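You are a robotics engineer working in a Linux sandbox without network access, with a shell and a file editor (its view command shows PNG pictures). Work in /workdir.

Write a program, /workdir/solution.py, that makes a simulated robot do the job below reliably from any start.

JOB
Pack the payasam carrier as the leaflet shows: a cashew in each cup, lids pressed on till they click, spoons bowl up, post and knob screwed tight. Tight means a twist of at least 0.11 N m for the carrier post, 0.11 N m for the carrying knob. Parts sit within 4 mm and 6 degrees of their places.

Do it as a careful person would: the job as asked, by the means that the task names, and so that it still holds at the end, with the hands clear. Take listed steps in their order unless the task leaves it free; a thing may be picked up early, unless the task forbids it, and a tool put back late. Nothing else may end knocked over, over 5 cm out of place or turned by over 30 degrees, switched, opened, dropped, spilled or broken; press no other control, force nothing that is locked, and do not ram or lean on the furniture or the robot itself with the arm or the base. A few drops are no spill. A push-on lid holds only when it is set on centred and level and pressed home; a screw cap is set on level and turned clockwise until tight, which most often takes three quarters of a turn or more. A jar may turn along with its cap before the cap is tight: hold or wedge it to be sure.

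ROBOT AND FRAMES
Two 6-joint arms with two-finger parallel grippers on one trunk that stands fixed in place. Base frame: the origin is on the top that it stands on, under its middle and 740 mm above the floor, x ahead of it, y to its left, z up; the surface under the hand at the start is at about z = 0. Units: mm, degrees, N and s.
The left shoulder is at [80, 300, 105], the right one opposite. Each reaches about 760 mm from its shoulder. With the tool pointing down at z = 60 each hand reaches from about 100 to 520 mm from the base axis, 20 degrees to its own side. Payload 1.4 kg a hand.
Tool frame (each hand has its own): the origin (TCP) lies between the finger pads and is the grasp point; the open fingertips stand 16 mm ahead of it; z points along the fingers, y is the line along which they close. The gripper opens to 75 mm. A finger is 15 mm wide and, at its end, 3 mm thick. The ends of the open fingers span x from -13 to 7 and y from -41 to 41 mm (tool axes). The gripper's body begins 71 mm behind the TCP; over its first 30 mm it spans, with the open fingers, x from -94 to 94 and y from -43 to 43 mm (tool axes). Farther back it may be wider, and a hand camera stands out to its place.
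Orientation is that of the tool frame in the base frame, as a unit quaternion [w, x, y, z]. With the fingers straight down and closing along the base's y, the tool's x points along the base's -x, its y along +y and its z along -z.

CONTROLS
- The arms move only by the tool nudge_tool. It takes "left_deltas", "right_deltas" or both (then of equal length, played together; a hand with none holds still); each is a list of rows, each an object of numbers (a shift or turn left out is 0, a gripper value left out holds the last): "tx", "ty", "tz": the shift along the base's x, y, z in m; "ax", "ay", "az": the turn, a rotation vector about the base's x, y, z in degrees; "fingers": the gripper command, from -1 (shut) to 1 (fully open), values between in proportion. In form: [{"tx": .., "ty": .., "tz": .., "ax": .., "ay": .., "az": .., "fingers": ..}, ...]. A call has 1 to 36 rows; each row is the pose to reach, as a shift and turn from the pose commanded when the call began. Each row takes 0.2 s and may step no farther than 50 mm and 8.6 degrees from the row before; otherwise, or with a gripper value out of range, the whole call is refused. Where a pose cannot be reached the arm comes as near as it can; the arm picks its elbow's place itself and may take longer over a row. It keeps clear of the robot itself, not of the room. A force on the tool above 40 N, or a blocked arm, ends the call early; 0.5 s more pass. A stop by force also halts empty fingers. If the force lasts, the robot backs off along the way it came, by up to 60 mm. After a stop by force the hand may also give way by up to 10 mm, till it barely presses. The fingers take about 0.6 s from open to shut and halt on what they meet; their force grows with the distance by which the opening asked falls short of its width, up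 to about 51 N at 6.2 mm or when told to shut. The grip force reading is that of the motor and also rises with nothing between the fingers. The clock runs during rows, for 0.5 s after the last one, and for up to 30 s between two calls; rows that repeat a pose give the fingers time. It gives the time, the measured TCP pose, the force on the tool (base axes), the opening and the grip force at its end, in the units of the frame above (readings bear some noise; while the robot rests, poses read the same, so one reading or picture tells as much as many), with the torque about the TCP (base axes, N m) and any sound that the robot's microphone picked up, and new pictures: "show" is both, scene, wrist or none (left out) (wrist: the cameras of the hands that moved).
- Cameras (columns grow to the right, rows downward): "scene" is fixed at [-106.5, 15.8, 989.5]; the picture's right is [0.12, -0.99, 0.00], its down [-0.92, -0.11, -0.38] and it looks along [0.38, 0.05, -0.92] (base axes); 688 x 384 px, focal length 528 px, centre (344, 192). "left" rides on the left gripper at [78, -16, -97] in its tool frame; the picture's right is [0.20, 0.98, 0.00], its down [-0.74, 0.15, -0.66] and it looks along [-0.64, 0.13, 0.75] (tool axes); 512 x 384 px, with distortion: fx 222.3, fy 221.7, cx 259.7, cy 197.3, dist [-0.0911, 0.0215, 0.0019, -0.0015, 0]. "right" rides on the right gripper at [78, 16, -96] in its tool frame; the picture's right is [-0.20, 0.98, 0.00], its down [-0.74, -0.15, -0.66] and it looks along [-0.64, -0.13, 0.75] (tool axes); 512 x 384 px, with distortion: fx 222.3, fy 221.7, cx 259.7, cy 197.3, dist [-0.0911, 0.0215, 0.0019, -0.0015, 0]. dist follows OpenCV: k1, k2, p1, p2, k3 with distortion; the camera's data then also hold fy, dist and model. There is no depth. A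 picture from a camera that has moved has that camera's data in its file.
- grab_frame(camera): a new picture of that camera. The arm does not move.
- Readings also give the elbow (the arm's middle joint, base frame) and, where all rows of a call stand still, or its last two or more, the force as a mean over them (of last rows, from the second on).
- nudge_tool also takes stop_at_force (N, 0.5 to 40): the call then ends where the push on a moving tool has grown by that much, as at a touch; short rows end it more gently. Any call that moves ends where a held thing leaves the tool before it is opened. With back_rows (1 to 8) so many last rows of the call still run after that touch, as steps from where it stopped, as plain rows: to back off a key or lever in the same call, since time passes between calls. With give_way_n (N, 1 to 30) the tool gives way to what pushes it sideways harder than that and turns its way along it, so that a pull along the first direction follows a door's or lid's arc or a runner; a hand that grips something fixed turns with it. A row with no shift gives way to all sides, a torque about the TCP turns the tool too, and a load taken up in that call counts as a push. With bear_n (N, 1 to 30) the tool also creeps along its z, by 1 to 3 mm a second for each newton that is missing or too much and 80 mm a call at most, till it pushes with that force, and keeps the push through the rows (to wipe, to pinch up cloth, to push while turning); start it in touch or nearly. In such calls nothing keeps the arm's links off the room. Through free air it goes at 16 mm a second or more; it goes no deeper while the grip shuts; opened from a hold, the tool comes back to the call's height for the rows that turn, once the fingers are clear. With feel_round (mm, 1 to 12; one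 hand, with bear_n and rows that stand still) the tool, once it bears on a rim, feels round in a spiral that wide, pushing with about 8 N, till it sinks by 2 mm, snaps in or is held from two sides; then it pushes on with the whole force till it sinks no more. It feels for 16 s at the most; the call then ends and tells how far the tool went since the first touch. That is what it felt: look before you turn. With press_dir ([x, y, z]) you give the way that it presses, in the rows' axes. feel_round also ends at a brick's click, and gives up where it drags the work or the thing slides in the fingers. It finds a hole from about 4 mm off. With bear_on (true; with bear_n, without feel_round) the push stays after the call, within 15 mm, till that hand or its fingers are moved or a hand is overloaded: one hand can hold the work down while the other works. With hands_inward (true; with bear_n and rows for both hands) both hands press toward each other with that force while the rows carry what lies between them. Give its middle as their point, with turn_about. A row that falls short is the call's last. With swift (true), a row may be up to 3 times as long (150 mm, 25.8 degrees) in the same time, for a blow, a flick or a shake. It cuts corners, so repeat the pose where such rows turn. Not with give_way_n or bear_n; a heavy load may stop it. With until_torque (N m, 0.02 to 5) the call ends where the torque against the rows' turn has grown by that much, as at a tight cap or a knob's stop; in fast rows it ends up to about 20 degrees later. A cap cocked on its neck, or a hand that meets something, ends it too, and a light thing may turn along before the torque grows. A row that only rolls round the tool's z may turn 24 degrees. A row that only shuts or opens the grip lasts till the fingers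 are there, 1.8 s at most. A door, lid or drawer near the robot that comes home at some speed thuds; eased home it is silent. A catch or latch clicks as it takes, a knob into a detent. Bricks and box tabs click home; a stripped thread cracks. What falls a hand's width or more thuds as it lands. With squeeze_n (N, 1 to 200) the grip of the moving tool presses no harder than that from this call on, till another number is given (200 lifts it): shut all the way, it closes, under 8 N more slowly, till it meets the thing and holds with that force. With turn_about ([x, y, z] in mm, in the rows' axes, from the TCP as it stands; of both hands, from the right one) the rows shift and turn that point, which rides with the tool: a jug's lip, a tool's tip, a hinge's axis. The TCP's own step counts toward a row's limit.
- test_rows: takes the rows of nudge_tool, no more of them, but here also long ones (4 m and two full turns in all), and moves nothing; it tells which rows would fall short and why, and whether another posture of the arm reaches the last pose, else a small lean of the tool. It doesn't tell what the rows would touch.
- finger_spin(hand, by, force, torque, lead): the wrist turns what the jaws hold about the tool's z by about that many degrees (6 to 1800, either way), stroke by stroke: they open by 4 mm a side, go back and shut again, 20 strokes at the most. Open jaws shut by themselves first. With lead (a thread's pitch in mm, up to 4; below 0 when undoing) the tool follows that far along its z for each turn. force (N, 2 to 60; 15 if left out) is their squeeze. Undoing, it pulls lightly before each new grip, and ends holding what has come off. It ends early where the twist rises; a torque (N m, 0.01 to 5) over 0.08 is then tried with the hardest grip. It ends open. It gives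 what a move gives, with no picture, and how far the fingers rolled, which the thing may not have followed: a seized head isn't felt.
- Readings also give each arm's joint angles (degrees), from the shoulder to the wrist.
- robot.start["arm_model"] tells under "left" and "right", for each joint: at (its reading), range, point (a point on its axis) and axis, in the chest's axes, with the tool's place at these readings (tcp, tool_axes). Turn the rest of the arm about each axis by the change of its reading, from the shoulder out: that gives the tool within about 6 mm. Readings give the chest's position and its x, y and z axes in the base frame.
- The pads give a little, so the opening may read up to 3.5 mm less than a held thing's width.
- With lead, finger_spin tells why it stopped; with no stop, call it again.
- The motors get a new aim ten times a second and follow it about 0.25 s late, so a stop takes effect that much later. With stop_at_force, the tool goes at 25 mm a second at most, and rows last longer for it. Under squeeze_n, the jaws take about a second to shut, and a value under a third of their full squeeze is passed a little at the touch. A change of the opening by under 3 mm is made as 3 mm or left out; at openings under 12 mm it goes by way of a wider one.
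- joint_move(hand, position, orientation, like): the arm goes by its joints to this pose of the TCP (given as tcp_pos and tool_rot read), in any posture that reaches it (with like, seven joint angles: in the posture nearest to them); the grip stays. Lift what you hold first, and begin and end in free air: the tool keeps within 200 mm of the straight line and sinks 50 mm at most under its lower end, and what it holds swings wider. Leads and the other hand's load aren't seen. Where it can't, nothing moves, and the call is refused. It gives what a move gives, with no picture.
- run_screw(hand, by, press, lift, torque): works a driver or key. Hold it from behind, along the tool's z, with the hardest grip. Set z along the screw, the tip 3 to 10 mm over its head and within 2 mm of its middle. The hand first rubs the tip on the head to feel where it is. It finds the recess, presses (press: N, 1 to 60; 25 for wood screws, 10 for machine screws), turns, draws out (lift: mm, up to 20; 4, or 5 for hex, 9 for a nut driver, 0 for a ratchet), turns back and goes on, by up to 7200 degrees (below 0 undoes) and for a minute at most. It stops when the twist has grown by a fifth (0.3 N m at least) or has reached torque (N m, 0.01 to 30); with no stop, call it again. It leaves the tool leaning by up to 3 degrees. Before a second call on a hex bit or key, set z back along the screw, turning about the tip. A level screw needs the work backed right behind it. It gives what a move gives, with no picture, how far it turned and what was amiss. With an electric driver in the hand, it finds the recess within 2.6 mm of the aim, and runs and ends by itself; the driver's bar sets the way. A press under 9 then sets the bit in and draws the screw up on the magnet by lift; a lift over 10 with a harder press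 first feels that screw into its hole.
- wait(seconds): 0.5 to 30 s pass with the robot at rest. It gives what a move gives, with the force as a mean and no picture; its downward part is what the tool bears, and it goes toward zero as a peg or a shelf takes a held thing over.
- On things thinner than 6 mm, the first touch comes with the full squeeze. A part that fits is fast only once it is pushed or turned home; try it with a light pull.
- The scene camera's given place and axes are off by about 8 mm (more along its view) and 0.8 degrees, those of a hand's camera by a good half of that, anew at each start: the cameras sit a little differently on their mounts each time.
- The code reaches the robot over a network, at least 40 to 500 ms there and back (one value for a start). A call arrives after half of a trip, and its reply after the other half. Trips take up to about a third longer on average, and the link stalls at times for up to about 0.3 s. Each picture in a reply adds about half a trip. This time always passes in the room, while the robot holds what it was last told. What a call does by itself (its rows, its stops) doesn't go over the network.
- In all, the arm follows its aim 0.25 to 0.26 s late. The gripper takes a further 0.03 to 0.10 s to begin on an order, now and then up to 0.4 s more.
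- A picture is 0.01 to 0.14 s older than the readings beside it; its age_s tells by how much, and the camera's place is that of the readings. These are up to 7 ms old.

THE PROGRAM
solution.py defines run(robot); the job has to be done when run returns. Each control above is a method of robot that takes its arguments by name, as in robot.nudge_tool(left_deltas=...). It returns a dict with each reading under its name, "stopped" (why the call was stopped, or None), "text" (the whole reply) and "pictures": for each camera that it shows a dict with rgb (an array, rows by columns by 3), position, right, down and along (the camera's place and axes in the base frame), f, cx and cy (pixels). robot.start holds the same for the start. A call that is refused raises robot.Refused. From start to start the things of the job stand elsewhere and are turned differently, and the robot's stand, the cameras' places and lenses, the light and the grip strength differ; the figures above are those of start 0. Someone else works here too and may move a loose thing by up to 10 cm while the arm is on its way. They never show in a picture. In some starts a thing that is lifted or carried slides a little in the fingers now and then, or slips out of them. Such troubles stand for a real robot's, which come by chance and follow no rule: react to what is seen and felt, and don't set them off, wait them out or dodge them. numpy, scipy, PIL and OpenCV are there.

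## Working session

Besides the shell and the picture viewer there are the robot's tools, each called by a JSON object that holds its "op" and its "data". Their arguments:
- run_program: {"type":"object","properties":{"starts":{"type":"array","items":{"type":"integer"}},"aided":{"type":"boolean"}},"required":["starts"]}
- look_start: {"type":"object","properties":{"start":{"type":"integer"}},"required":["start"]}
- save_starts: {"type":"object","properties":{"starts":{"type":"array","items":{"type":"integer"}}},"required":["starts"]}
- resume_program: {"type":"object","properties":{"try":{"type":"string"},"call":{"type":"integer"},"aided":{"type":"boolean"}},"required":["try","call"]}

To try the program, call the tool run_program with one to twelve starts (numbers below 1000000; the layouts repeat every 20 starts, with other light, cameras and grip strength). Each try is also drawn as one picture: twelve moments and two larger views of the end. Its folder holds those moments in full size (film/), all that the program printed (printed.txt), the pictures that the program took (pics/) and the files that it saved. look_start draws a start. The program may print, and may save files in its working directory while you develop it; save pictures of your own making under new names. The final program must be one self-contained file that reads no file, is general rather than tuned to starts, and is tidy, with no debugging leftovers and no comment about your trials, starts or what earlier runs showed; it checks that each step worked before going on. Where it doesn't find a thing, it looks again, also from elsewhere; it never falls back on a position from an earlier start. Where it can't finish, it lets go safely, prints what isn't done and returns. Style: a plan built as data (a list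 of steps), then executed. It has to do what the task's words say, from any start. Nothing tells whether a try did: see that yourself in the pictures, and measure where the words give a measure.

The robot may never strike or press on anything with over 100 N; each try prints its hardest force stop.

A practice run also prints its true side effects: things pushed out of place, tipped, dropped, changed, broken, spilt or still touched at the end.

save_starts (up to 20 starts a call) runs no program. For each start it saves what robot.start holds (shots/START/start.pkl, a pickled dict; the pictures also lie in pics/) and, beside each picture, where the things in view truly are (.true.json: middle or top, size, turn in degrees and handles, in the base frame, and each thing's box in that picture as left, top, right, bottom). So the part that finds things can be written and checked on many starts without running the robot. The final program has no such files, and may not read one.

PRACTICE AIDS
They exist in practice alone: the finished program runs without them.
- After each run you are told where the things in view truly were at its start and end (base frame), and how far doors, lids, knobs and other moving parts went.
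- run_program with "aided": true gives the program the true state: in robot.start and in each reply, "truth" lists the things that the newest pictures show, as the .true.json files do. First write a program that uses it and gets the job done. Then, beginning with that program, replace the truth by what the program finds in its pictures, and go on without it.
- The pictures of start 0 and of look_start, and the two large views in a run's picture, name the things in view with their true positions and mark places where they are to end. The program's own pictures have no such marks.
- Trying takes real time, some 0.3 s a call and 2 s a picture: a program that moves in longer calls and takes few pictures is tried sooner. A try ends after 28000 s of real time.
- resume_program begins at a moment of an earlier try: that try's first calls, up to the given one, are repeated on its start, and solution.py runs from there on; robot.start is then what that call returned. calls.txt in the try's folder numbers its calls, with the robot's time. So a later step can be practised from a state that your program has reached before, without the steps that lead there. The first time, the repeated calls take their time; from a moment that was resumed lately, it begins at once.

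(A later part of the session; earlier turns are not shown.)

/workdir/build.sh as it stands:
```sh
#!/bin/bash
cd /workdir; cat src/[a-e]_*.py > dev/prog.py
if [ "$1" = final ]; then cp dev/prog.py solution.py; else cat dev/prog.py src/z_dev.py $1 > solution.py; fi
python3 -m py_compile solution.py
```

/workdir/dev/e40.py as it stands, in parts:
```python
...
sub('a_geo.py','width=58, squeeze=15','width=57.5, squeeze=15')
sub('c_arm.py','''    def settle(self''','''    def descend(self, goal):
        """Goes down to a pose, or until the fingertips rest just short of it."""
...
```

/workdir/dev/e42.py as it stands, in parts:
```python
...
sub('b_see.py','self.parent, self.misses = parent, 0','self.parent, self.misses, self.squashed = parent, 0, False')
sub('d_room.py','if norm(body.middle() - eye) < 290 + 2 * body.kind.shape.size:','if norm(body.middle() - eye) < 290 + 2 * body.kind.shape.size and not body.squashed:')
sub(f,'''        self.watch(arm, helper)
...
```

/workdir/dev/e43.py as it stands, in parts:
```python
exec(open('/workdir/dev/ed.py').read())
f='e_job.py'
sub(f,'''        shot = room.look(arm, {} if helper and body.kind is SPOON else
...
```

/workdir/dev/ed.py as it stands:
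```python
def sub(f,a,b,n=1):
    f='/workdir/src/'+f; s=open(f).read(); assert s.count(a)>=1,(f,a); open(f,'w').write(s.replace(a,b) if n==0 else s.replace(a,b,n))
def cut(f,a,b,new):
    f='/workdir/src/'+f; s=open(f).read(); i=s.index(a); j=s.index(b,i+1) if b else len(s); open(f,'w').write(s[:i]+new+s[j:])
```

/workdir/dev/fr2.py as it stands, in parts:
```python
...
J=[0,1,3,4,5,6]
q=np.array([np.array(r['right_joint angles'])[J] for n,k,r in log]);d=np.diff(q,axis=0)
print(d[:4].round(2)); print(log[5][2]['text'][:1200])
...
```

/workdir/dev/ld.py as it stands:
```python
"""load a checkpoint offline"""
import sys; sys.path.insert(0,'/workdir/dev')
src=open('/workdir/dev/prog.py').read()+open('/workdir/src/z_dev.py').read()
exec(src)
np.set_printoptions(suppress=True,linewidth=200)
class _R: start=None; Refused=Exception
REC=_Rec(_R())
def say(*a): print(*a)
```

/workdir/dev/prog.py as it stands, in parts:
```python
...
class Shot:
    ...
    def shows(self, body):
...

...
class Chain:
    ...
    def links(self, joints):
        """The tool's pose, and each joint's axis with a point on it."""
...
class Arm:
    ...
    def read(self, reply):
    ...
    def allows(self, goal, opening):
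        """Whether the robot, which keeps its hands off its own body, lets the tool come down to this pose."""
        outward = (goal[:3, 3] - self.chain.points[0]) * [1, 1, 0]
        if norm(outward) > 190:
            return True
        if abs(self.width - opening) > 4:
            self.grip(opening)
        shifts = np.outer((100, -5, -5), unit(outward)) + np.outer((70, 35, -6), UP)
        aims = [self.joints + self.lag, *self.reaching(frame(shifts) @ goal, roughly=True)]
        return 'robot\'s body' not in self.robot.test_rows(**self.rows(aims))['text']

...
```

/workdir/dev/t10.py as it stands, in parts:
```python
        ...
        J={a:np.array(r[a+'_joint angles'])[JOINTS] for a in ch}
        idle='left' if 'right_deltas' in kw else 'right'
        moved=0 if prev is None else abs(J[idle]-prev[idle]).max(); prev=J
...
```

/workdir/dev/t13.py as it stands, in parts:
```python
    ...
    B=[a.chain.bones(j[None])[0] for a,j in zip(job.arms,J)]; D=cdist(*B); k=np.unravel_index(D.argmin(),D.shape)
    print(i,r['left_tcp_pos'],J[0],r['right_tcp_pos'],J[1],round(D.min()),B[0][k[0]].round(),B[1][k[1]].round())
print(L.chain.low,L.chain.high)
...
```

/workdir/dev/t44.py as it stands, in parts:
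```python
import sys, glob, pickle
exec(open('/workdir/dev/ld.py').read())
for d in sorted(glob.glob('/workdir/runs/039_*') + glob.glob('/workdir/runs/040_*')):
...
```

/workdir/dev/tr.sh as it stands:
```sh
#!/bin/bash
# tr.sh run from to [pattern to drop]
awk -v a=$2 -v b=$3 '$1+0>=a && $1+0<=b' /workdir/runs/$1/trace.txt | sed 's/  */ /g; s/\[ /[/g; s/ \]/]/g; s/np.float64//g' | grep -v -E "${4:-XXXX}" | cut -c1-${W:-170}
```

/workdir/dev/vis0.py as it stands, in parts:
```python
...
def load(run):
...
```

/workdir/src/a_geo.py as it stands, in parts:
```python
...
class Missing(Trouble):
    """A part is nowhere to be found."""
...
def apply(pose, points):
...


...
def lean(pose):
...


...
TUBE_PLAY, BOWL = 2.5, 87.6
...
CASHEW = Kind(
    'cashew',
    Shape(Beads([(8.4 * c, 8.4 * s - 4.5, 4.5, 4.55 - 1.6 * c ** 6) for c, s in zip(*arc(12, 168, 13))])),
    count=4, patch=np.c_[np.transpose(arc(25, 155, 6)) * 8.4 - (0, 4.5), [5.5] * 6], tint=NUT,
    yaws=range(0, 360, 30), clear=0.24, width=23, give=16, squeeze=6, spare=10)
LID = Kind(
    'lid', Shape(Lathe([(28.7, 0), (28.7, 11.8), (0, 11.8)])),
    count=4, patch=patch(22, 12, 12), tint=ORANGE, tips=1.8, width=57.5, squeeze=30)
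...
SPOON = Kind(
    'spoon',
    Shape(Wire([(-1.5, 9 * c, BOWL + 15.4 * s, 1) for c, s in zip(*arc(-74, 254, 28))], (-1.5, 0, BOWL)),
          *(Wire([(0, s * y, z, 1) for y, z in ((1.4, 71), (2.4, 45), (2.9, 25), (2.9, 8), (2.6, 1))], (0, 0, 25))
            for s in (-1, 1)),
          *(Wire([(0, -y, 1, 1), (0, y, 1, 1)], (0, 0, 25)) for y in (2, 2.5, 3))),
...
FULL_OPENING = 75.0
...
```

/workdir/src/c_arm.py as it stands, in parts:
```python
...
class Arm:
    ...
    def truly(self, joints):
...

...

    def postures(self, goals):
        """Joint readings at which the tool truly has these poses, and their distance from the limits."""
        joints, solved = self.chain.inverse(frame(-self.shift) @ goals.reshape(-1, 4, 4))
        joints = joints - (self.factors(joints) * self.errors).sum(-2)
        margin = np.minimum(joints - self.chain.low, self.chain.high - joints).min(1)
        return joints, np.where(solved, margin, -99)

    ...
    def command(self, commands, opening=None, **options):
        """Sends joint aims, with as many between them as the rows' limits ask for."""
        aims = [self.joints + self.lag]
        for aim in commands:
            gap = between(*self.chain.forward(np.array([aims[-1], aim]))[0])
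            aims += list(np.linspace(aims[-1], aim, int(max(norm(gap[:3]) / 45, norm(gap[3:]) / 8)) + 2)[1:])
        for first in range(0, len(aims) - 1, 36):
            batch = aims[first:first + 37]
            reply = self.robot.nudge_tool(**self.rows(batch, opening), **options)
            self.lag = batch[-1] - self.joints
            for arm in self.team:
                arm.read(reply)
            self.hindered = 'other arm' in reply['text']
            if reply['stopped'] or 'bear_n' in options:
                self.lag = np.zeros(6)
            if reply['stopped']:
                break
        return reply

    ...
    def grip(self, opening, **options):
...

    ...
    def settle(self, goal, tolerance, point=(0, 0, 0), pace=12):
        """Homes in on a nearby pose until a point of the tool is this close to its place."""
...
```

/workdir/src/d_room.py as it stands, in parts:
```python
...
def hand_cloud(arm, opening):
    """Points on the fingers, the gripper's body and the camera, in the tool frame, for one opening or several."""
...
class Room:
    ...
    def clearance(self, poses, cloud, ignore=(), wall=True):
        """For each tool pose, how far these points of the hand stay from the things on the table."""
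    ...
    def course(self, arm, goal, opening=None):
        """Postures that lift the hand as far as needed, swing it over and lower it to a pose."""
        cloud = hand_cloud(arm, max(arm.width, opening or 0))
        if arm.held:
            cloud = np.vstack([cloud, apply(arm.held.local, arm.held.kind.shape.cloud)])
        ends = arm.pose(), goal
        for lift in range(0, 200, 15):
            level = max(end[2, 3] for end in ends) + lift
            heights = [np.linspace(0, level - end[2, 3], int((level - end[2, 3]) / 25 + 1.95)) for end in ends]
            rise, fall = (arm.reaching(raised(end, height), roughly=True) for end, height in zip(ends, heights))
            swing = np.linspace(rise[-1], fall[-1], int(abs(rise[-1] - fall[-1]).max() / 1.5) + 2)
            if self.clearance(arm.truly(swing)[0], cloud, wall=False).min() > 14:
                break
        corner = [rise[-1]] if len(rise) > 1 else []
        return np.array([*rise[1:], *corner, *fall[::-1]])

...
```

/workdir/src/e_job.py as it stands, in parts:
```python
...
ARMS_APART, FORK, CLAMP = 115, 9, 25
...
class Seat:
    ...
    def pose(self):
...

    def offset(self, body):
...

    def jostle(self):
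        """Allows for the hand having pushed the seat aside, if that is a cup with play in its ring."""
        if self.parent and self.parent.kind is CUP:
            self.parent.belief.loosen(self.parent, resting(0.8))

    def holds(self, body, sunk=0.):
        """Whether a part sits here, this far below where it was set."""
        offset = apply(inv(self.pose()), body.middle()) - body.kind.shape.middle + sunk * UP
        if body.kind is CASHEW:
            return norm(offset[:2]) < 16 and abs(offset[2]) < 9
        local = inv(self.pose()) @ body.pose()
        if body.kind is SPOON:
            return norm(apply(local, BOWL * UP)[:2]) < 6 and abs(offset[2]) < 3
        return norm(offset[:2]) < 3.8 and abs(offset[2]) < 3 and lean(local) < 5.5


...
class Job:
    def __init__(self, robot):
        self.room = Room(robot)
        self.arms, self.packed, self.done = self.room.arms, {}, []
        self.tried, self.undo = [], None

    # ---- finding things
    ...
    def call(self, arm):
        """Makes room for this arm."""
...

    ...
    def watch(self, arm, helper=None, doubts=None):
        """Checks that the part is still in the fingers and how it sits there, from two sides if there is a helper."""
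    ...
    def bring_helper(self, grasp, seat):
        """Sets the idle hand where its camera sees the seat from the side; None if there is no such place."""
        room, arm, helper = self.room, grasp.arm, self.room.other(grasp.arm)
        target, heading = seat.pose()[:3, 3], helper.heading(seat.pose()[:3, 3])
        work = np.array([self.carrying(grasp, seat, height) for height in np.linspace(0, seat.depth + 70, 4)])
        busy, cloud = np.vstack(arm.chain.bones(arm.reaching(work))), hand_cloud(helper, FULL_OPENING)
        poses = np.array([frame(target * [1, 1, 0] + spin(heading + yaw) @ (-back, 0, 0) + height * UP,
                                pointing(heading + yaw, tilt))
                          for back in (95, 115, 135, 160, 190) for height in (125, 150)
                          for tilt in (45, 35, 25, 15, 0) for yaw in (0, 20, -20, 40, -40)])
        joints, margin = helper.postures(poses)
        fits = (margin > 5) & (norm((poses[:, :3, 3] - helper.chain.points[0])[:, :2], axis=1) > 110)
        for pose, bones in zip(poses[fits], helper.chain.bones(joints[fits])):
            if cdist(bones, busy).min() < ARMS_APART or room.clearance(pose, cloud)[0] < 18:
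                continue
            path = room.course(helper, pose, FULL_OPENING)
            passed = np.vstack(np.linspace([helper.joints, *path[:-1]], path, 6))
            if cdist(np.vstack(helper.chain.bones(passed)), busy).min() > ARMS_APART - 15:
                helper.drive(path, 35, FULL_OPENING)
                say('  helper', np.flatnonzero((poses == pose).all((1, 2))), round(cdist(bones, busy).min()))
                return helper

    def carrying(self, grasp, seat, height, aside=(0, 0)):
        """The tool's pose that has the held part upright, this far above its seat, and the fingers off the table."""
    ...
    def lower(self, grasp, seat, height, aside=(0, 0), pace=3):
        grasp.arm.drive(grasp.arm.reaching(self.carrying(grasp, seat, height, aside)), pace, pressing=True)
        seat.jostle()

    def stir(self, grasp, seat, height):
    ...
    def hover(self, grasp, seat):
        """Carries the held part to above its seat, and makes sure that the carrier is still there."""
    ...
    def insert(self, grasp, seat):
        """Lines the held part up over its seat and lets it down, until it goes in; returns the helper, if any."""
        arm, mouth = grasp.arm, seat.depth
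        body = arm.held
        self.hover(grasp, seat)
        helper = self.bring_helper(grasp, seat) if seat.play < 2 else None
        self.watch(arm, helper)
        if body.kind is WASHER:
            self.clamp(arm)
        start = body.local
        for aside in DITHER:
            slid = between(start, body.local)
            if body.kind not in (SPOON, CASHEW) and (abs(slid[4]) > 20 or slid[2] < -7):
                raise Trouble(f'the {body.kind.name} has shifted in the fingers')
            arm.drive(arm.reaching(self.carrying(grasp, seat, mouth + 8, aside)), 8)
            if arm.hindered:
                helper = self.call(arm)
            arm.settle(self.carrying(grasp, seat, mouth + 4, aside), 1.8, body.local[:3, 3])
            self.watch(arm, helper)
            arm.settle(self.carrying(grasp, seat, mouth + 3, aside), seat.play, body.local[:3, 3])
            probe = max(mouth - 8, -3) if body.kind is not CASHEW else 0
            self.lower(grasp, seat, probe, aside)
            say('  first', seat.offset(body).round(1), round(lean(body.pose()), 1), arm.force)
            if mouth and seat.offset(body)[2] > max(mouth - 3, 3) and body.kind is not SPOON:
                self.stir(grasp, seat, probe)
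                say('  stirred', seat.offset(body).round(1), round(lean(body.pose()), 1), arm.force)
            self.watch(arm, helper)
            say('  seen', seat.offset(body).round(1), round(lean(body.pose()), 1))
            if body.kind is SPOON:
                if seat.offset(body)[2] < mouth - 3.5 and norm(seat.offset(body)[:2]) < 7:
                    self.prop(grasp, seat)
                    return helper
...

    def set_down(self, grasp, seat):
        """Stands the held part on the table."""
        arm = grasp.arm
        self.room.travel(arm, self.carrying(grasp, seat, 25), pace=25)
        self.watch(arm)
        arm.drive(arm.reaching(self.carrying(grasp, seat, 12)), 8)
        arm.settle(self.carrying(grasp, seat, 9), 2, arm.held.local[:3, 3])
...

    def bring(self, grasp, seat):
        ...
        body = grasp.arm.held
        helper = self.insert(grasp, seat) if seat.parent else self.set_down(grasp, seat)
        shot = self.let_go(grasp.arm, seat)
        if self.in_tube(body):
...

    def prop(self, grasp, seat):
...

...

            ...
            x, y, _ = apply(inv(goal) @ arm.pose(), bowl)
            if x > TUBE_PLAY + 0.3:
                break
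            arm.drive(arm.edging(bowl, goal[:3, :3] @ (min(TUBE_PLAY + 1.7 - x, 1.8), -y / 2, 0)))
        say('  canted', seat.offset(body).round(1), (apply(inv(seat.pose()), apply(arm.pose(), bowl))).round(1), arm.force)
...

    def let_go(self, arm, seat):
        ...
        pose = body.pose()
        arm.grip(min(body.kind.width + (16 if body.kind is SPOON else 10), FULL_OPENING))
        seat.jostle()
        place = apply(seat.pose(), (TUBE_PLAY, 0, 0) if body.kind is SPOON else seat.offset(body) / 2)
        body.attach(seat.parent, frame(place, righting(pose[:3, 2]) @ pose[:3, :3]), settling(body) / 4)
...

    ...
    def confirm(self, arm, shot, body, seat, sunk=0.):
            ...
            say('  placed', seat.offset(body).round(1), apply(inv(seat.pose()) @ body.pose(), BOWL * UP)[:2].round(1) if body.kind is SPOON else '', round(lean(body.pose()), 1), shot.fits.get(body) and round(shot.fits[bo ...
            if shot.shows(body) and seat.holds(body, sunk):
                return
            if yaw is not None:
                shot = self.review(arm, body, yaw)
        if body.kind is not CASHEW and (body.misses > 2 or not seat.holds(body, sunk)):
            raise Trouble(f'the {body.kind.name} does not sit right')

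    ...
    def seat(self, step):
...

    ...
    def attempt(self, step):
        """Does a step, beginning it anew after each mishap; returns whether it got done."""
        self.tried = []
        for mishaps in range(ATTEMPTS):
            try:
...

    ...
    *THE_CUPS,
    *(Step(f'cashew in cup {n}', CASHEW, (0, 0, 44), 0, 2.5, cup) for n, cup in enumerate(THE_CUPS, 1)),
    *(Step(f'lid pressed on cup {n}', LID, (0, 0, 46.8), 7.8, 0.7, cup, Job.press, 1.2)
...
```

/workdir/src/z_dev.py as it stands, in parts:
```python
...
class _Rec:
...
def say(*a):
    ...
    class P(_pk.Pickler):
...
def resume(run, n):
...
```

View /workdir/v/m.png

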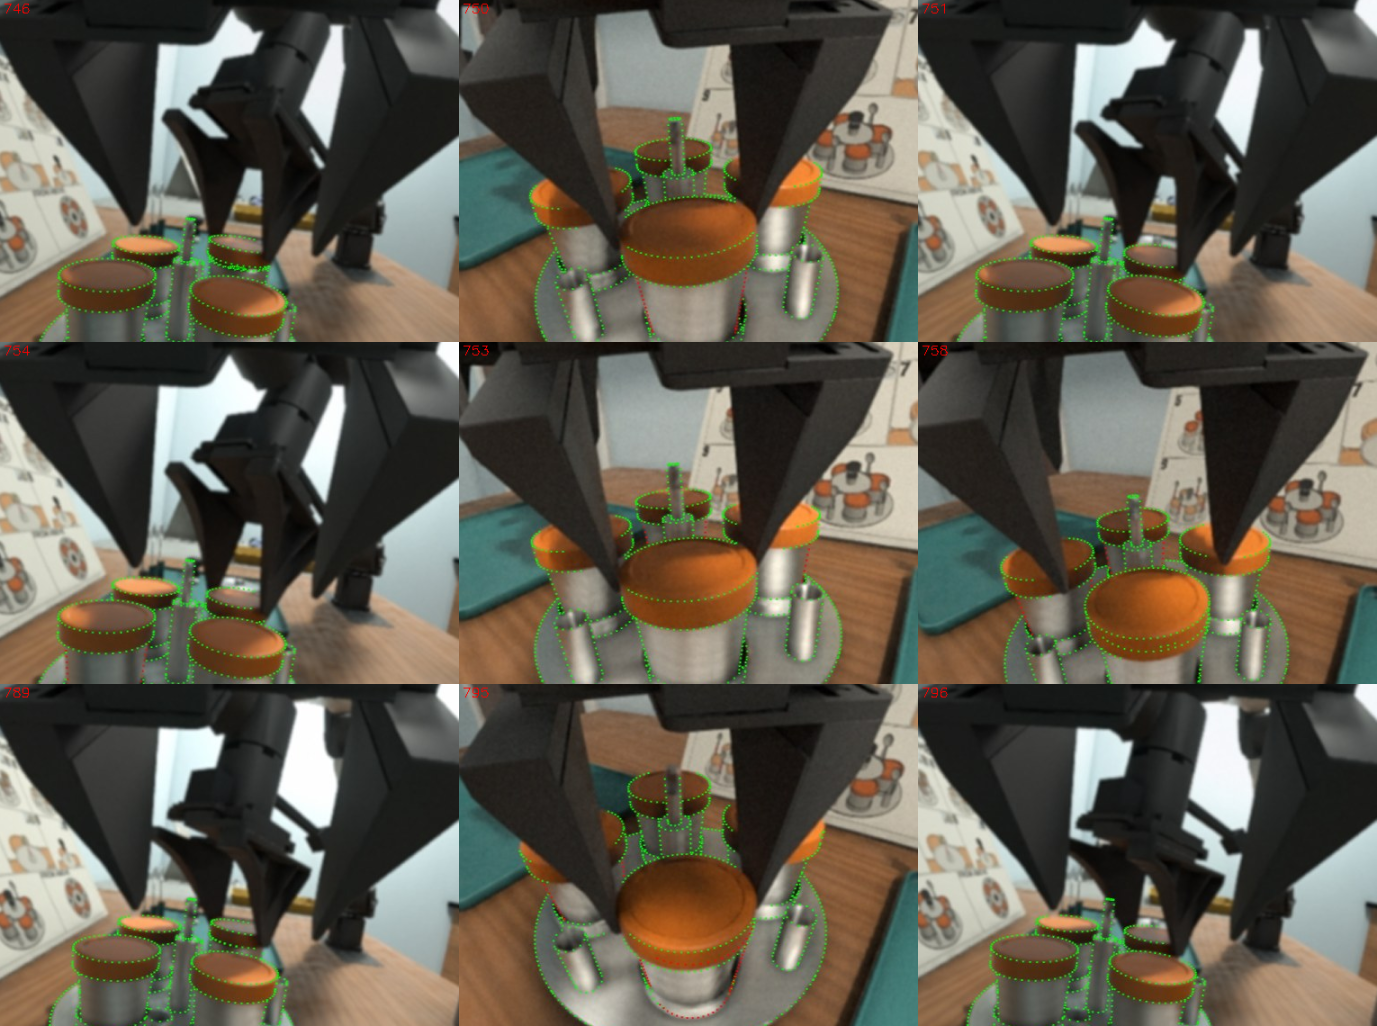

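```bash
cd /workdir; W=230 dev/tr.sh 042_start99 745 1010 'settle|  look' | cut -c1-230 | grep -v "look\|settle" 
```

```text
746 first [0.7 -0.1 22.6] 0.1 [5. 4. 2.3]
748 seen [0.1 0.1 22.5] 0.2
751 second [0.4 -0.2 -0.2] 0.7 [-0.5 -0.6 3.4]
755 placed [0.6 -0.4 -0.8] 1.1 0.53
755 TRUE plate [-1. 0.] 74.0 tilt 0 yaw -26
755 CKPT after 13 True
755 STEP 14 washer on the post
758 ROUTE washer [190. -305. 0.] [315. -78. 80.] 22.6 right 15.0 -40 310.0 [-3. -0. 0.] direct
770 TROUBLE something is under the right hand's fingers
777 ROUTE washer [190. -305. 0.] [315. -78. 80.] 24.8 right -20.0 0 60.0 [-3. -0. 0.] direct
789 width 20.7
792 helper [204] 117
795 clamped 18.5
802 ! right hand out of reach, approached as far as the arm can: row 4 (row 4: the arm would meet the other arm; short by 4.0 mm and 0.0 degrees) []
802 first [-0.3 0.8 15.6] 0.1 [-0.2 0.9 2.9]
804 seen [-0.4 0.9 15.1] 0.2
805 ! right hand out of reach, approached as far as the arm can: row 2 (row 2: the arm would meet the other arm; short by 4.0 mm and 0.0 degrees) []
807 second [-0.3 0.8 13.9] 0.1 [-0.3 0.8 2.4]
808 ! right hand out of reach, approached as far as the arm can: row 5 (row 5: the arm would meet the other arm; short by 5.0 mm and 0.0 degrees) []
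810 second [-0.7 0.9 15.7] 0.6 [0. 0.7 2.4]
820 first [0.4 0.4 16.8] 0.9 [0.6 1.5 2.5]
822 seen [0.1 0.5 16.3] 0.8
823 ! right hand out of reach, approached as far as the arm can: row 5 (row 5: the arm would meet the other arm; short by 3.0 mm and 0.0 degrees) []
825 second [-0.3 -0.4 7.5] 0.8 [-0.5 -2.1 2.3]
828 second [-0.4 -0.3 3.9] 0.9 [0.6 3.4 3.3]
839 first [2. 1.4 16.2] 0.9 [1.1 1.2 1.3]
841 seen [1.3 0.9 16.] 0.8
844 second [-0.3 -0.4 6.3] 1.3 [-0.7 1.3 2.4]
845 ! right hand out of reach, approached as far as the arm can: row 4 (row 4: the arm would meet the other arm; short by 3.0 mm and 0.0 degrees) []
847 second [-0.3 -0.4 5.9] 1.3 [-1.2 1.8 3.]
859 first [-0.5 -1.6 17.5] 0.7 [-0.4 1.6 3.6]
860 ! right hand out of reach, approached as far as the arm can: row 14 (row 14: the arm would meet the other arm; short by 4.0 mm and 0.0 degrees) []
860 stirred [0.3 -1.1 13.7] 0.7 [-0.9 -3.8 -1.3]
862 seen [0.4 -0.5 13.1] 0.5
863 ! right hand out of reach, approached as far as the arm can: row 1 (row 1: the arm would meet the other arm; short by 6.0 mm and 1.0 degrees) []
865 second [0.4 -0.5 13.1] 0.5 [-1.5 -4.3 -1.9]
868 second [3.3 -2.2 17.2] 1.1 [0.3 5.3 4.6]
876 first [1.2 0.5 17.3] 0.7 [0.1 -0.6 1.4]
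877 ! right hand out of reach, approached as far as the arm can: row 12 (row 12: the arm would meet the other arm; short by 3.0 mm and 0.0 degrees) []
877 stirred [1.2 -0.4 15.5] 0.4 [-2.6 -3. -1.9]
879 seen [0.6 -0.4 15.3] 0.2
880 ! right hand out of reach, approached as far as the arm can: row 1 (row 1: the arm would meet the other arm; short by 6.0 mm and 0.0 degrees) []
882 second [0.6 -0.4 15.3] 0.2 [-2.9 -3.1 -1.3]
885 second [4.8 -2.8 19.1] 1.2 [-1.4 -0.2 1.6]
893 first [2.3 -1. 18.7] 0.9 [0.5 0.8 1.9]
894 stirred [0.8 -1.3 18.5] 0.8 [1.5 2.9 1.7]
896 seen [0.7 -1.6 18.] 0.7
903 first [2.8 1.8 15.6] 0.4 [0.2 3.6 3.1]
905 seen [2.8 1.8 15.7] 0.4
906 ! right hand out of reach, approached as far as the arm can: row 2 (row 2: the arm would meet the other arm; short by 4.0 mm and 0.0 degrees) []
908 second [1.9 0.5 15.5] 0.2 [-0.1 3.8 3.7]
909 ! right hand out of reach, approached as far as the arm can: row 6 (row 6: the arm would meet the other arm; short by 6.0 mm and 0.0 degrees) []
911 second [3.4 0. 17.5] 0.5 [-0.9 1.1 0.8]
919 first [0.1 -3.1 17.9] 0.8 [-1.6 0.7 3.9]
920 ! right hand out of reach, approached as far as the arm can: row 14 (row 14: the arm would meet the other arm; short by 4.0 mm and 0.0 degrees) []
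920 stirred [1.7 -1.4 17.4] 1.0 [-1.4 -2.4 -0.8]
922 seen [2.1 -0.5 17.] 1.0
923 ! right hand out of reach, approached as far as the arm can: row 1 (row 1: the arm would meet the other arm; short by 4.0 mm and 0.0 degrees) []
925 second [2.3 -0.5 17.] 1.0 [-1.9 -3.4 -1.7]
926 ! right hand out of reach, approached as far as the arm can: row 6 (row 6: the arm would meet the other arm; short by 5.0 mm and 0.0 degrees) []
928 second [5.8 -2.5 22.3] 1.8 [-2.3 -1.3 0.7]
928 TROUBLE the washer does not go in
930 ! left hand out of reach, approached as far as the arm can: row 1 (row 1: the arm would meet the other arm; short by 15.0 mm and 1.0 degrees) []
951 ROUTE washer [191. -306. 2.] [315. -78. 80.] 28.6 right 40.0 60 320.0 [-3. -0. 0.] direct
952 ! stops so far: 1 | stopped in row 16 (right hand): the arm was blocked (arm near the robot's body); the commanded pose is now the measured one []
952 TROUBLE the right arm was stopped: stopped in row 16 (right hand): the arm was blocked (arm near the robot's body); the commanded pose is now the measured one
953 ! stops so far: 1 []
954 ! stops so far: 1 []
955 ! stops so far: 1 []
956 ! stops so far: 1 []
959 ! stops so far: 1 []
961 ROUTE washer [191. -306. 2.] [315. -78. 80.] 29.4 right -25.0 0 60.0 [-3. -0. 0.] direct
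962 ! stops so far: 1 []
964 ! stops so far: 1 []
966 ! stops so far: 1 []
967 ! stops so far: 1 []
968 ! stops so far: 1 []
969 ! stops so far: 1 []
970 ! stops so far: 1 []
971 ! stops so far: 1 []
972 ! stops so far: 1 []
973 width 20.4
974 ! stops so far: 1 []
976 ! stops so far: 1 []
976 helper [204] 116
979 ! stops so far: 1 []
979 clamped 17.9
980 ! stops so far: 1 []
981 ! stops so far: 1 []
984 ! stops so far: 1 []
985 ! stops so far: 1 []
986 ! stops so far: 1 []
987 ! stops so far: 1 []
988 ! stops so far: 1 []
988 first [-0.1 0. 15.4] 0.3 [-0.5 0.8 2.3]
990 seen [0. 0.3 15.2] 0.3
991 ! stops so far: 1 []
993 second [-0.1 -0.4 3.6] 0.7 [-0.6 0.6 2.7]
994 ! stops so far: 1 []
996 second [-0.5 -0.3 -0.3] 0.8 [-3.2 -3.9 1.4]
997 ! stops so far: 1 []
998 ! stops so far: 1 []
999 ! stops so far: 1 []
1000 placed [-0.7 -1. 0.8] 1.4 0.42
1000 TRUE washer [0. -1.] 84.0 tilt 0 yaw -34
1000 CKPT after 14 True
1000 STEP 15 knob screwed on the post
1000 ROUTE knob [357. -454. 4.] [315. -78. 95.] 1.0 right 15.0 20 320.0 [-0. 0. 0.] direct
1001 ! stops so far: 1 []
1002 ! stops so far: 1 []
1004 ! stops so far: 1 []
1005 ! stops so far: 1 []
1007 ! stops so far: 1 []
1008 ! stops so far: 1 []
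1010 ! stops so far: 1 []
```

```bash
cd /workdir; export OMP_NUM_THREADS=1; cat > /tmp/t.py <<'EOF'
exec(open('/workdir/dev/ld.py').read())
import pickle
start,log=pickle.load(open('/workdir/runs/042_start99/log.pkl','rb'))
job=resume('042_start99',755); arm=job.arms[1]
for i in range(946,957):
    n,kw,r=log[i]
    print(i+1,n,len(kw.get('right_deltas',[])), r.get('right_tcp_pos'), r.get('right_joint angles'), r.get('right_ft_force'), r.get('time'))
    if n=='test_rows' or r.get('stopped'): print('     ',r['text'][:600].replace('\n',' | '))
n,kw,r=log[951]
for row in kw['right_deltas']: print({k:round(v*(1000 if k[0]=='t' else 1),1) for k,v in row.items()})
arm.read(r); P=apply(arm.pose(),hand_cloud(arm,arm.width)); d=norm((P-arm.chain.points[0])[:,:2],axis=1); k=d.argsort()[:5]; print(P[k].round(), d[k].round(), arm.chain.points.round(), arm.chain.low, arm.chain.high)
print(arm.chain.links(arm.joints)[2].round())
EOF
python3 /tmp/t.py; ls runs/042_start99/film
```

```text
947 grab_frame 0 None None None None
948 test_rows 3 None None None None
      right hand would fall short: row 3 (row 3: the arm would meet the robot's body; short by 39.0 mm and 0.0 degrees; no clear posture reaches the last pose from here; it does with the tool turned by [-13.0, 6.0, -4.0] degrees about the base axes)
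949 test_rows 3 None None None None
      every row is in reach
950 nudge_tool 1 [192.9, -313.0, 50.6] [0.4, 9.2, 0.0, 123.7, 74.6, 94.1, -2.7] [1.0, 0.6, -2.1] 1508.4
951 test_rows 3 None None None None
      every row is in reach
952 nudge_tool 18 [169.4, -313.5, 47.6] [-26.9, -24.4, 0.0, 142.3, 72.2, 62.9, -77.2] [-3.0, -0.3, -1.5] 1514.0
      time: 1514.0 | left_tcp_pos: [211.0, 388.5, 167.0] | left_tool_rot: [0.083, -0.171, 0.982, -0.006] | left_ft_force: [0.2, -0.9, -0.3] | left_ft_torque: [0.0, 0.0, 0.01] | left_grip_width: 75.0 | left_finger_force: 0.0 | left_joint angles: [-31.4, -18.7, 0.0, 109.6, 80.4, 85.9, -11.3] | left_elbow: [4.8, 266.1, 354.9] | right_tcp_pos: [169.4, -313.5, 47.6] | right_tool_rot: [0.132, -0.392, 0.886, 0.211] | right_ft_force: [-3.0, -0.3, -1.5] | right_ft_torque: [0.01, -0.05, 0.07] | right_grip_width: 44.8 | right_finger_force: 0.1 | right_joint angles: [-26.9, -24.4, 0.0, 142.3, 72.2, 62.9, -77.2] | right_elbow: [-19.9, -260.1, 
953 nudge_tool 0 [169.5, -313.5, 47.6] [-26.9, -24.4, 0.0, 142.3, 72.2, 62.9, -77.2] [-2.6, -0.3, -0.6] 1515.0
954 nudge_tool 1 [169.6, -313.5, 47.6] [-26.9, -24.5, 0.0, 142.3, 72.2, 62.9, -77.2] [-0.6, -0.7, -2.1] 1516.2
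955 nudge_tool 8 [171.0, -313.8, 94.3] [-26.6, -26.2, 0.0, 132.5, 83.3, 63.0, -76.7] [-0.6, 0.3, -2.5] 1518.6
956 nudge_tool 1 [171.7, -314.2, 95.2] [-26.7, -26.3, 0.0, 132.3, 83.3, 63.0, -76.7] [1.2, 0.9, -1.2] 1524.7
957 test_rows 3 None None None None
      right hand would fall short: row 3 (row 3: the arm would meet the robot's body; short by 35.0 mm and 0.0 degrees; no clear posture reaches the last pose from here; it does with the tool turned by [-13.0, 6.0, -4.0] degrees about the base axes)
{'tx': 2.5, 'ty': 0.1, 'tz': 8.2, 'ax': 0.0, 'ay': -0.7, 'az': -0.0, 'fingers': 0.2}
{'tx': 2.5, 'ty': 0.1, 'tz': 8.2, 'ax': 0.0, 'ay': -0.7, 'az': -0.0, 'fingers': 0.2}
{'tx': -4.8, 'ty': -2.3, 'tz': 6.2, 'ax': 5.0, 'ay': -1.9, 'az': 1.7, 'fingers': 0.2}
{'tx': -9.9, 'ty': -4.1, 'tz': 7.3, 'ax': 9.8, 'ay': -3.4, 'az': 4.0, 'fingers': 0.2}
{'tx': -14.6, 'ty': -5.5, 'tz': 7.6, 'ax': 14.3, 'ay': -5.4, 'az': 6.4, 'fingers': 0.2}
{'tx': -18.6, 'ty': -6.4, 'tz': 7.4, 'ax': 18.7, 'ay': -7.8, 'az': 9.0, 'fingers': 0.2}
{'tx': -22.1, 'ty': -6.9, 'tz': 6.8, 'ax': 22.7, 'ay': -10.5, 'az': 11.7, 'fingers': 0.2}
{'tx': -24.8, 'ty': -6.9, 'tz': 5.6, 'ax': 26.4, 'ay': -13.6, 'az': 14.6, 'fingers': 0.2}
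{'tx': -26.8, 'ty': -6.5, 'tz': 4.2, 'ax': 29.8, 'ay': -17.0, 'az': 17.7, 'fingers': 0.2}
{'tx': -28.1, 'ty': -5.8, 'tz': 2.5, 'ax': 32.7, 'ay': -20.7, 'az': 21.0, 'fingers': 0.2}
{'tx': -28.5, 'ty': -4.8, 'tz': 0.7, 'ax': 35.2, 'ay': -24.6, 'az': 24.4, 'fingers': 0.2}
{'tx': -28.0, 'ty': -3.6, 'tz': -1.1, 'ax': 37.3, 'ay': -28.7, 'az': 28.0, 'fingers': 0.2}
{'tx': -26.7, 'ty': -2.2, 'tz': -2.9, 'ax': 38.9, 'ay': -33.0, 'az': 31.8, 'fingers': 0.2}
{'tx': -24.6, 'ty': -0.8, 'tz': -4.5, 'ax': 40.0, 'ay': -37.3, 'az': 35.8, 'fingers': 0.2}
{'tx': -21.8, 'ty': 0.7, 'tz': -5.8, 'ax': 40.6, 'ay': -41.8, 'az': 40.0, 'fingers': 0.2}
{'tx': -18.2, 'ty': 2.0, 'tz': -6.8, 'ax': 40.6, 'ay': -46.2, 'az': 44.3, 'fingers': 0.2}
{'tx': -13.9, 'ty': 3.2, 'tz': -7.3, 'ax': 40.1, 'ay': -50.6, 'az': 48.8, 'fingers': 0.2}
{'tx': -9.2, 'ty': 4.3, 'tz': -7.3, 'ax': 39.0, 'ay': -54.9, 'az': 53.4, 'fingers': 0.2}
[[ 112. -331.  107.]
 [ 120. -325.  113.]
 [ 126. -314.  105.]
 [ 118. -337.  105.]
 [ 128. -318.  118.]] [60. 64. 67. 69. 70.] [[  60. -300.   64.]
 [  80. -300.  105.]
 [ 192. -299.  344.]
 [ 444. -297.  366.]
 [ 481. -296.  290.]
 [ 440. -297.  256.]] [-148.  -88.   22.  -88.    2. -118.] [173. 118. 175.  88. 178. 118.]
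[[  60. -300.   64.]
 [  78. -309.  105.]
 [ -19. -260.  345.]
 [ 199. -371.  284.]
 [ 222. -382.  204.]
 [ 189. -348.  180.]]
00_0s.png
01_56s.png
02_125s.png
03_212s.png
04_339s.png
05_561s.png
06_783s.png
07_1025s.png
08_1267s.png
09_1563s.png
10_1933s.png
11_2323s.png
```

```bash
cd /workdir; export OMP_NUM_THREADS=1; cat > /tmp/e.py <<'EOF'
exec(open('/workdir/dev/ed.py').read())
# jostle away
cut('e_job.py', "    def jostle(self):", "    def holds(", "")
sub('e_job.py', "        seat.jostle()\n", "", 0)
sub('e_job.py', "        return norm(offset[:2]) < 3.8 and abs(offset[2]) < 3 and lean(local) < 5.5",
    "        return norm(offset[:2]) < (5 if body.kind is LID else 3.8) and abs(offset[2]) < 3 and lean(local) < 5.5")
# cashew
sub('e_job.py', "CASHEW, (0, 0, 44), 0, 2.5, cup)", "CASHEW, (0, 0, 40), 8, 2, cup)")
sub('e_job.py', "helper = self.bring_helper(grasp, seat) if seat.play < 2 else None", "helper = self.bring_helper(grasp, seat)")
sub('e_job.py', "if body.kind not in (SPOON, CASHEW) and (abs(slid[4])", "if body.kind is not SPOON and (abs(slid[4])")
sub('e_job.py', "probe = max(mouth - 8, -3) if body.kind is not CASHEW else 0", "probe = max(mouth - 8, -3)")
sub('e_job.py', "if mouth and seat.offset(body)[2] > max(mouth - 3, 3)", "if seat.offset(body)[2] > max(mouth - 3, 3)")
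sub('e_job.py', '''    def set_down(self, grasp, seat):''', '''    def dip(self, grasp, seat):
        """Holds a cashew just inside its cup, so high that the fingers can open without meeting the wall."""
        arm = grasp.arm
        self.hover(grasp, seat)
        for height in (seat.depth + 8, seat.depth):
            arm.settle(self.carrying(grasp, seat, height), seat.play, arm.held.local[:3, 3], 6)
            self.watch(arm)
        say('  seen', seat.offset(arm.held).round(1), round(lean(arm.held.pose()), 1))

    def set_down(self, grasp, seat):''')
sub('e_job.py', "        helper = self.insert(grasp, seat) if seat.parent else self.set_down(grasp, seat)\n",
    "        approach = self.set_down if not seat.parent else self.dip if body.kind is CASHEW else self.insert\n        helper = approach(grasp, seat)\n")
sub('e_job.py', '''        arm.grip(min(body.kind.width + (16 if body.kind is SPOON else 10), FULL_OPENING))
        place = apply(seat.pose(), (TUBE_PLAY, 0, 0) if body.kind is SPOON else seat.offset(body) / 2)
''', '''        arm.grip({CASHEW: arm.width + 7, SPOON: 36}.get(body.kind, body.kind.width + 10))
        rest = {CASHEW: seat.offset(body) * [1, 1, 0], SPOON: (TUBE_PLAY, 0, 0)}.get(body.kind, seat.offset(body) / 2)
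        place = apply(seat.pose(), rest)
''')
sub('e_job.py', '''            if shot.shows(body) and seat.holds(body, sunk):
                return
''', '''            if shot.shows(body) and seat.holds(body, sunk) and (body.kind is not CASHEW or shot.shows(seat.parent)):
                return
''')
sub('e_job.py', '''        if body.kind is not CASHEW and (body.misses > 2 or not seat.holds(body, sunk)):
''', '''        if body.kind is CASHEW and seat.parent.misses > 2:
            raise Missing('the cup has left its ring')
        if body.kind is not CASHEW and (body.misses > 2 or not seat.holds(body, sunk)):
''')
# hindrance
sub('c_arm.py', "self.hindered = 'other arm' in reply['text']", "self.hindered = self.hindered or 'other arm' in reply['text']")
sub('e_job.py', '''            if arm.hindered:
                helper = self.call(arm)
''', '''            if helper and arm.hindered:
                self.call(arm)
                helper = self.bring_helper(grasp, seat)
''')
sub('e_job.py', '''        target, heading = seat.pose()[:3, 3], helper.heading(seat.pose()[:3, 3])
''', '''        self.apart, arm.hindered = self.apart + 15 * arm.hindered, False
        target, heading = seat.pose()[:3, 3], helper.heading(seat.pose()[:3, 3])
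''')
sub('e_job.py', "cdist(bones, busy).min() < ARMS_APART or", "cdist(bones, busy).min() < self.apart or")
sub('e_job.py', "busy).min() > ARMS_APART - 15:", "busy).min() > self.apart - 15:")
sub('e_job.py', "        self.tried, self.undo = [], None\n", "        self.tried, self.undo, self.apart = [], None, ARMS_APART\n")
sub('e_job.py', "        self.tried = []\n        for mishaps", "        self.tried, self.apart = [], ARMS_APART\n        for mishaps")
# spoon
sub('e_job.py', "if x > TUBE_PLAY + 0.3:", "if x > TUBE_PLAY + 1.1:")
sub('e_job.py', "min(TUBE_PLAY + 1.7 - x, 1.8)", "min(TUBE_PLAY + 2.2 - x, 1.8)")
# shoulder
sub('d_room.py', '''            if self.clearance(arm.truly(swing)[0], cloud, wall=False).min() > 14:
''', '''            poses = arm.truly(swing)[0]
            if self.clearance(poses, cloud, wall=False).min() > 14 and not arm.grazes(apply(poses, cloud)):
''')
sub('c_arm.py', '''    def postures(self, goals):''', '''    def grazes(self, points):
        """Whether any of these points is next to the arm's own shoulder."""
        return ((norm((points - self.chain.points[0])[..., :2], axis=-1) < 80) & (points[..., 2] < 165)).any()

    def postures(self, goals):''')
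EOF
python3 /tmp/e.py; ./build.sh; grep -n "play" src/e_job.py; grep -n "def let_go" -A12 src/e_job.py; cat dev/x9.py
```

```text
22:    play: float = 2
511:            arm.settle(self.carrying(grasp, seat, mouth + 3, aside), seat.play, body.local[:3, 3])
539:            arm.settle(self.carrying(grasp, seat, height), seat.play, arm.held.local[:3, 3], 6)
772:        return Seat(parent, frame(step.at), step.depth, step.play)
817:    play: float = 0.6
588:    def let_go(self, arm, seat):
589-        body, arm.held = arm.held, None
590-        arm.drive(arm.joints)
591-        pose = body.pose()
592-        arm.grip({CASHEW: arm.width + 7, SPOON: 36}.get(body.kind, body.kind.width + 10))
593-        rest = {CASHEW: seat.offset(body) * [1, 1, 0], SPOON: (TUBE_PLAY, 0, 0)}.get(body.kind, seat.offset(body) / 2)
594-        place = apply(seat.pose(), rest)
595-        body.attach(seat.parent, frame(place, righting(pose[:3, 2]) @ pose[:3, :3]), settling(body) / 4)
596-        return self.withdraw(arm, body)
597-
598-    def withdraw(self, arm, body):
599-        arm.rise(body.kind.shape.height - body.kind.tips + 15)
600-        return self.room.look(arm, {body: settling(body)})
_CANDS = [('035_start23', 735, 15), ('035_start25', 647, 15), ('035_start20', 766, 15), ('035_start21', 741, 15)]
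def experiment(robot):
    def gap(c):
        try: j = resume(*c[:2])
        except FileNotFoundError: return 999
        return sum(norm(a.reading[:3, 3] - robot.start[a.name + '_tcp_pos']) for a in j.arms)
    c = min(_CANDS, key=gap); print(c, gap(c))
    job = resume(*c[:2]); globals()["ATTEMPTS"] = 5
    for step in PLAN[:c[2]]:
        if step not in job.done and not job.attempt(step): break
    job.leave(); print('done', len(job.done))
```

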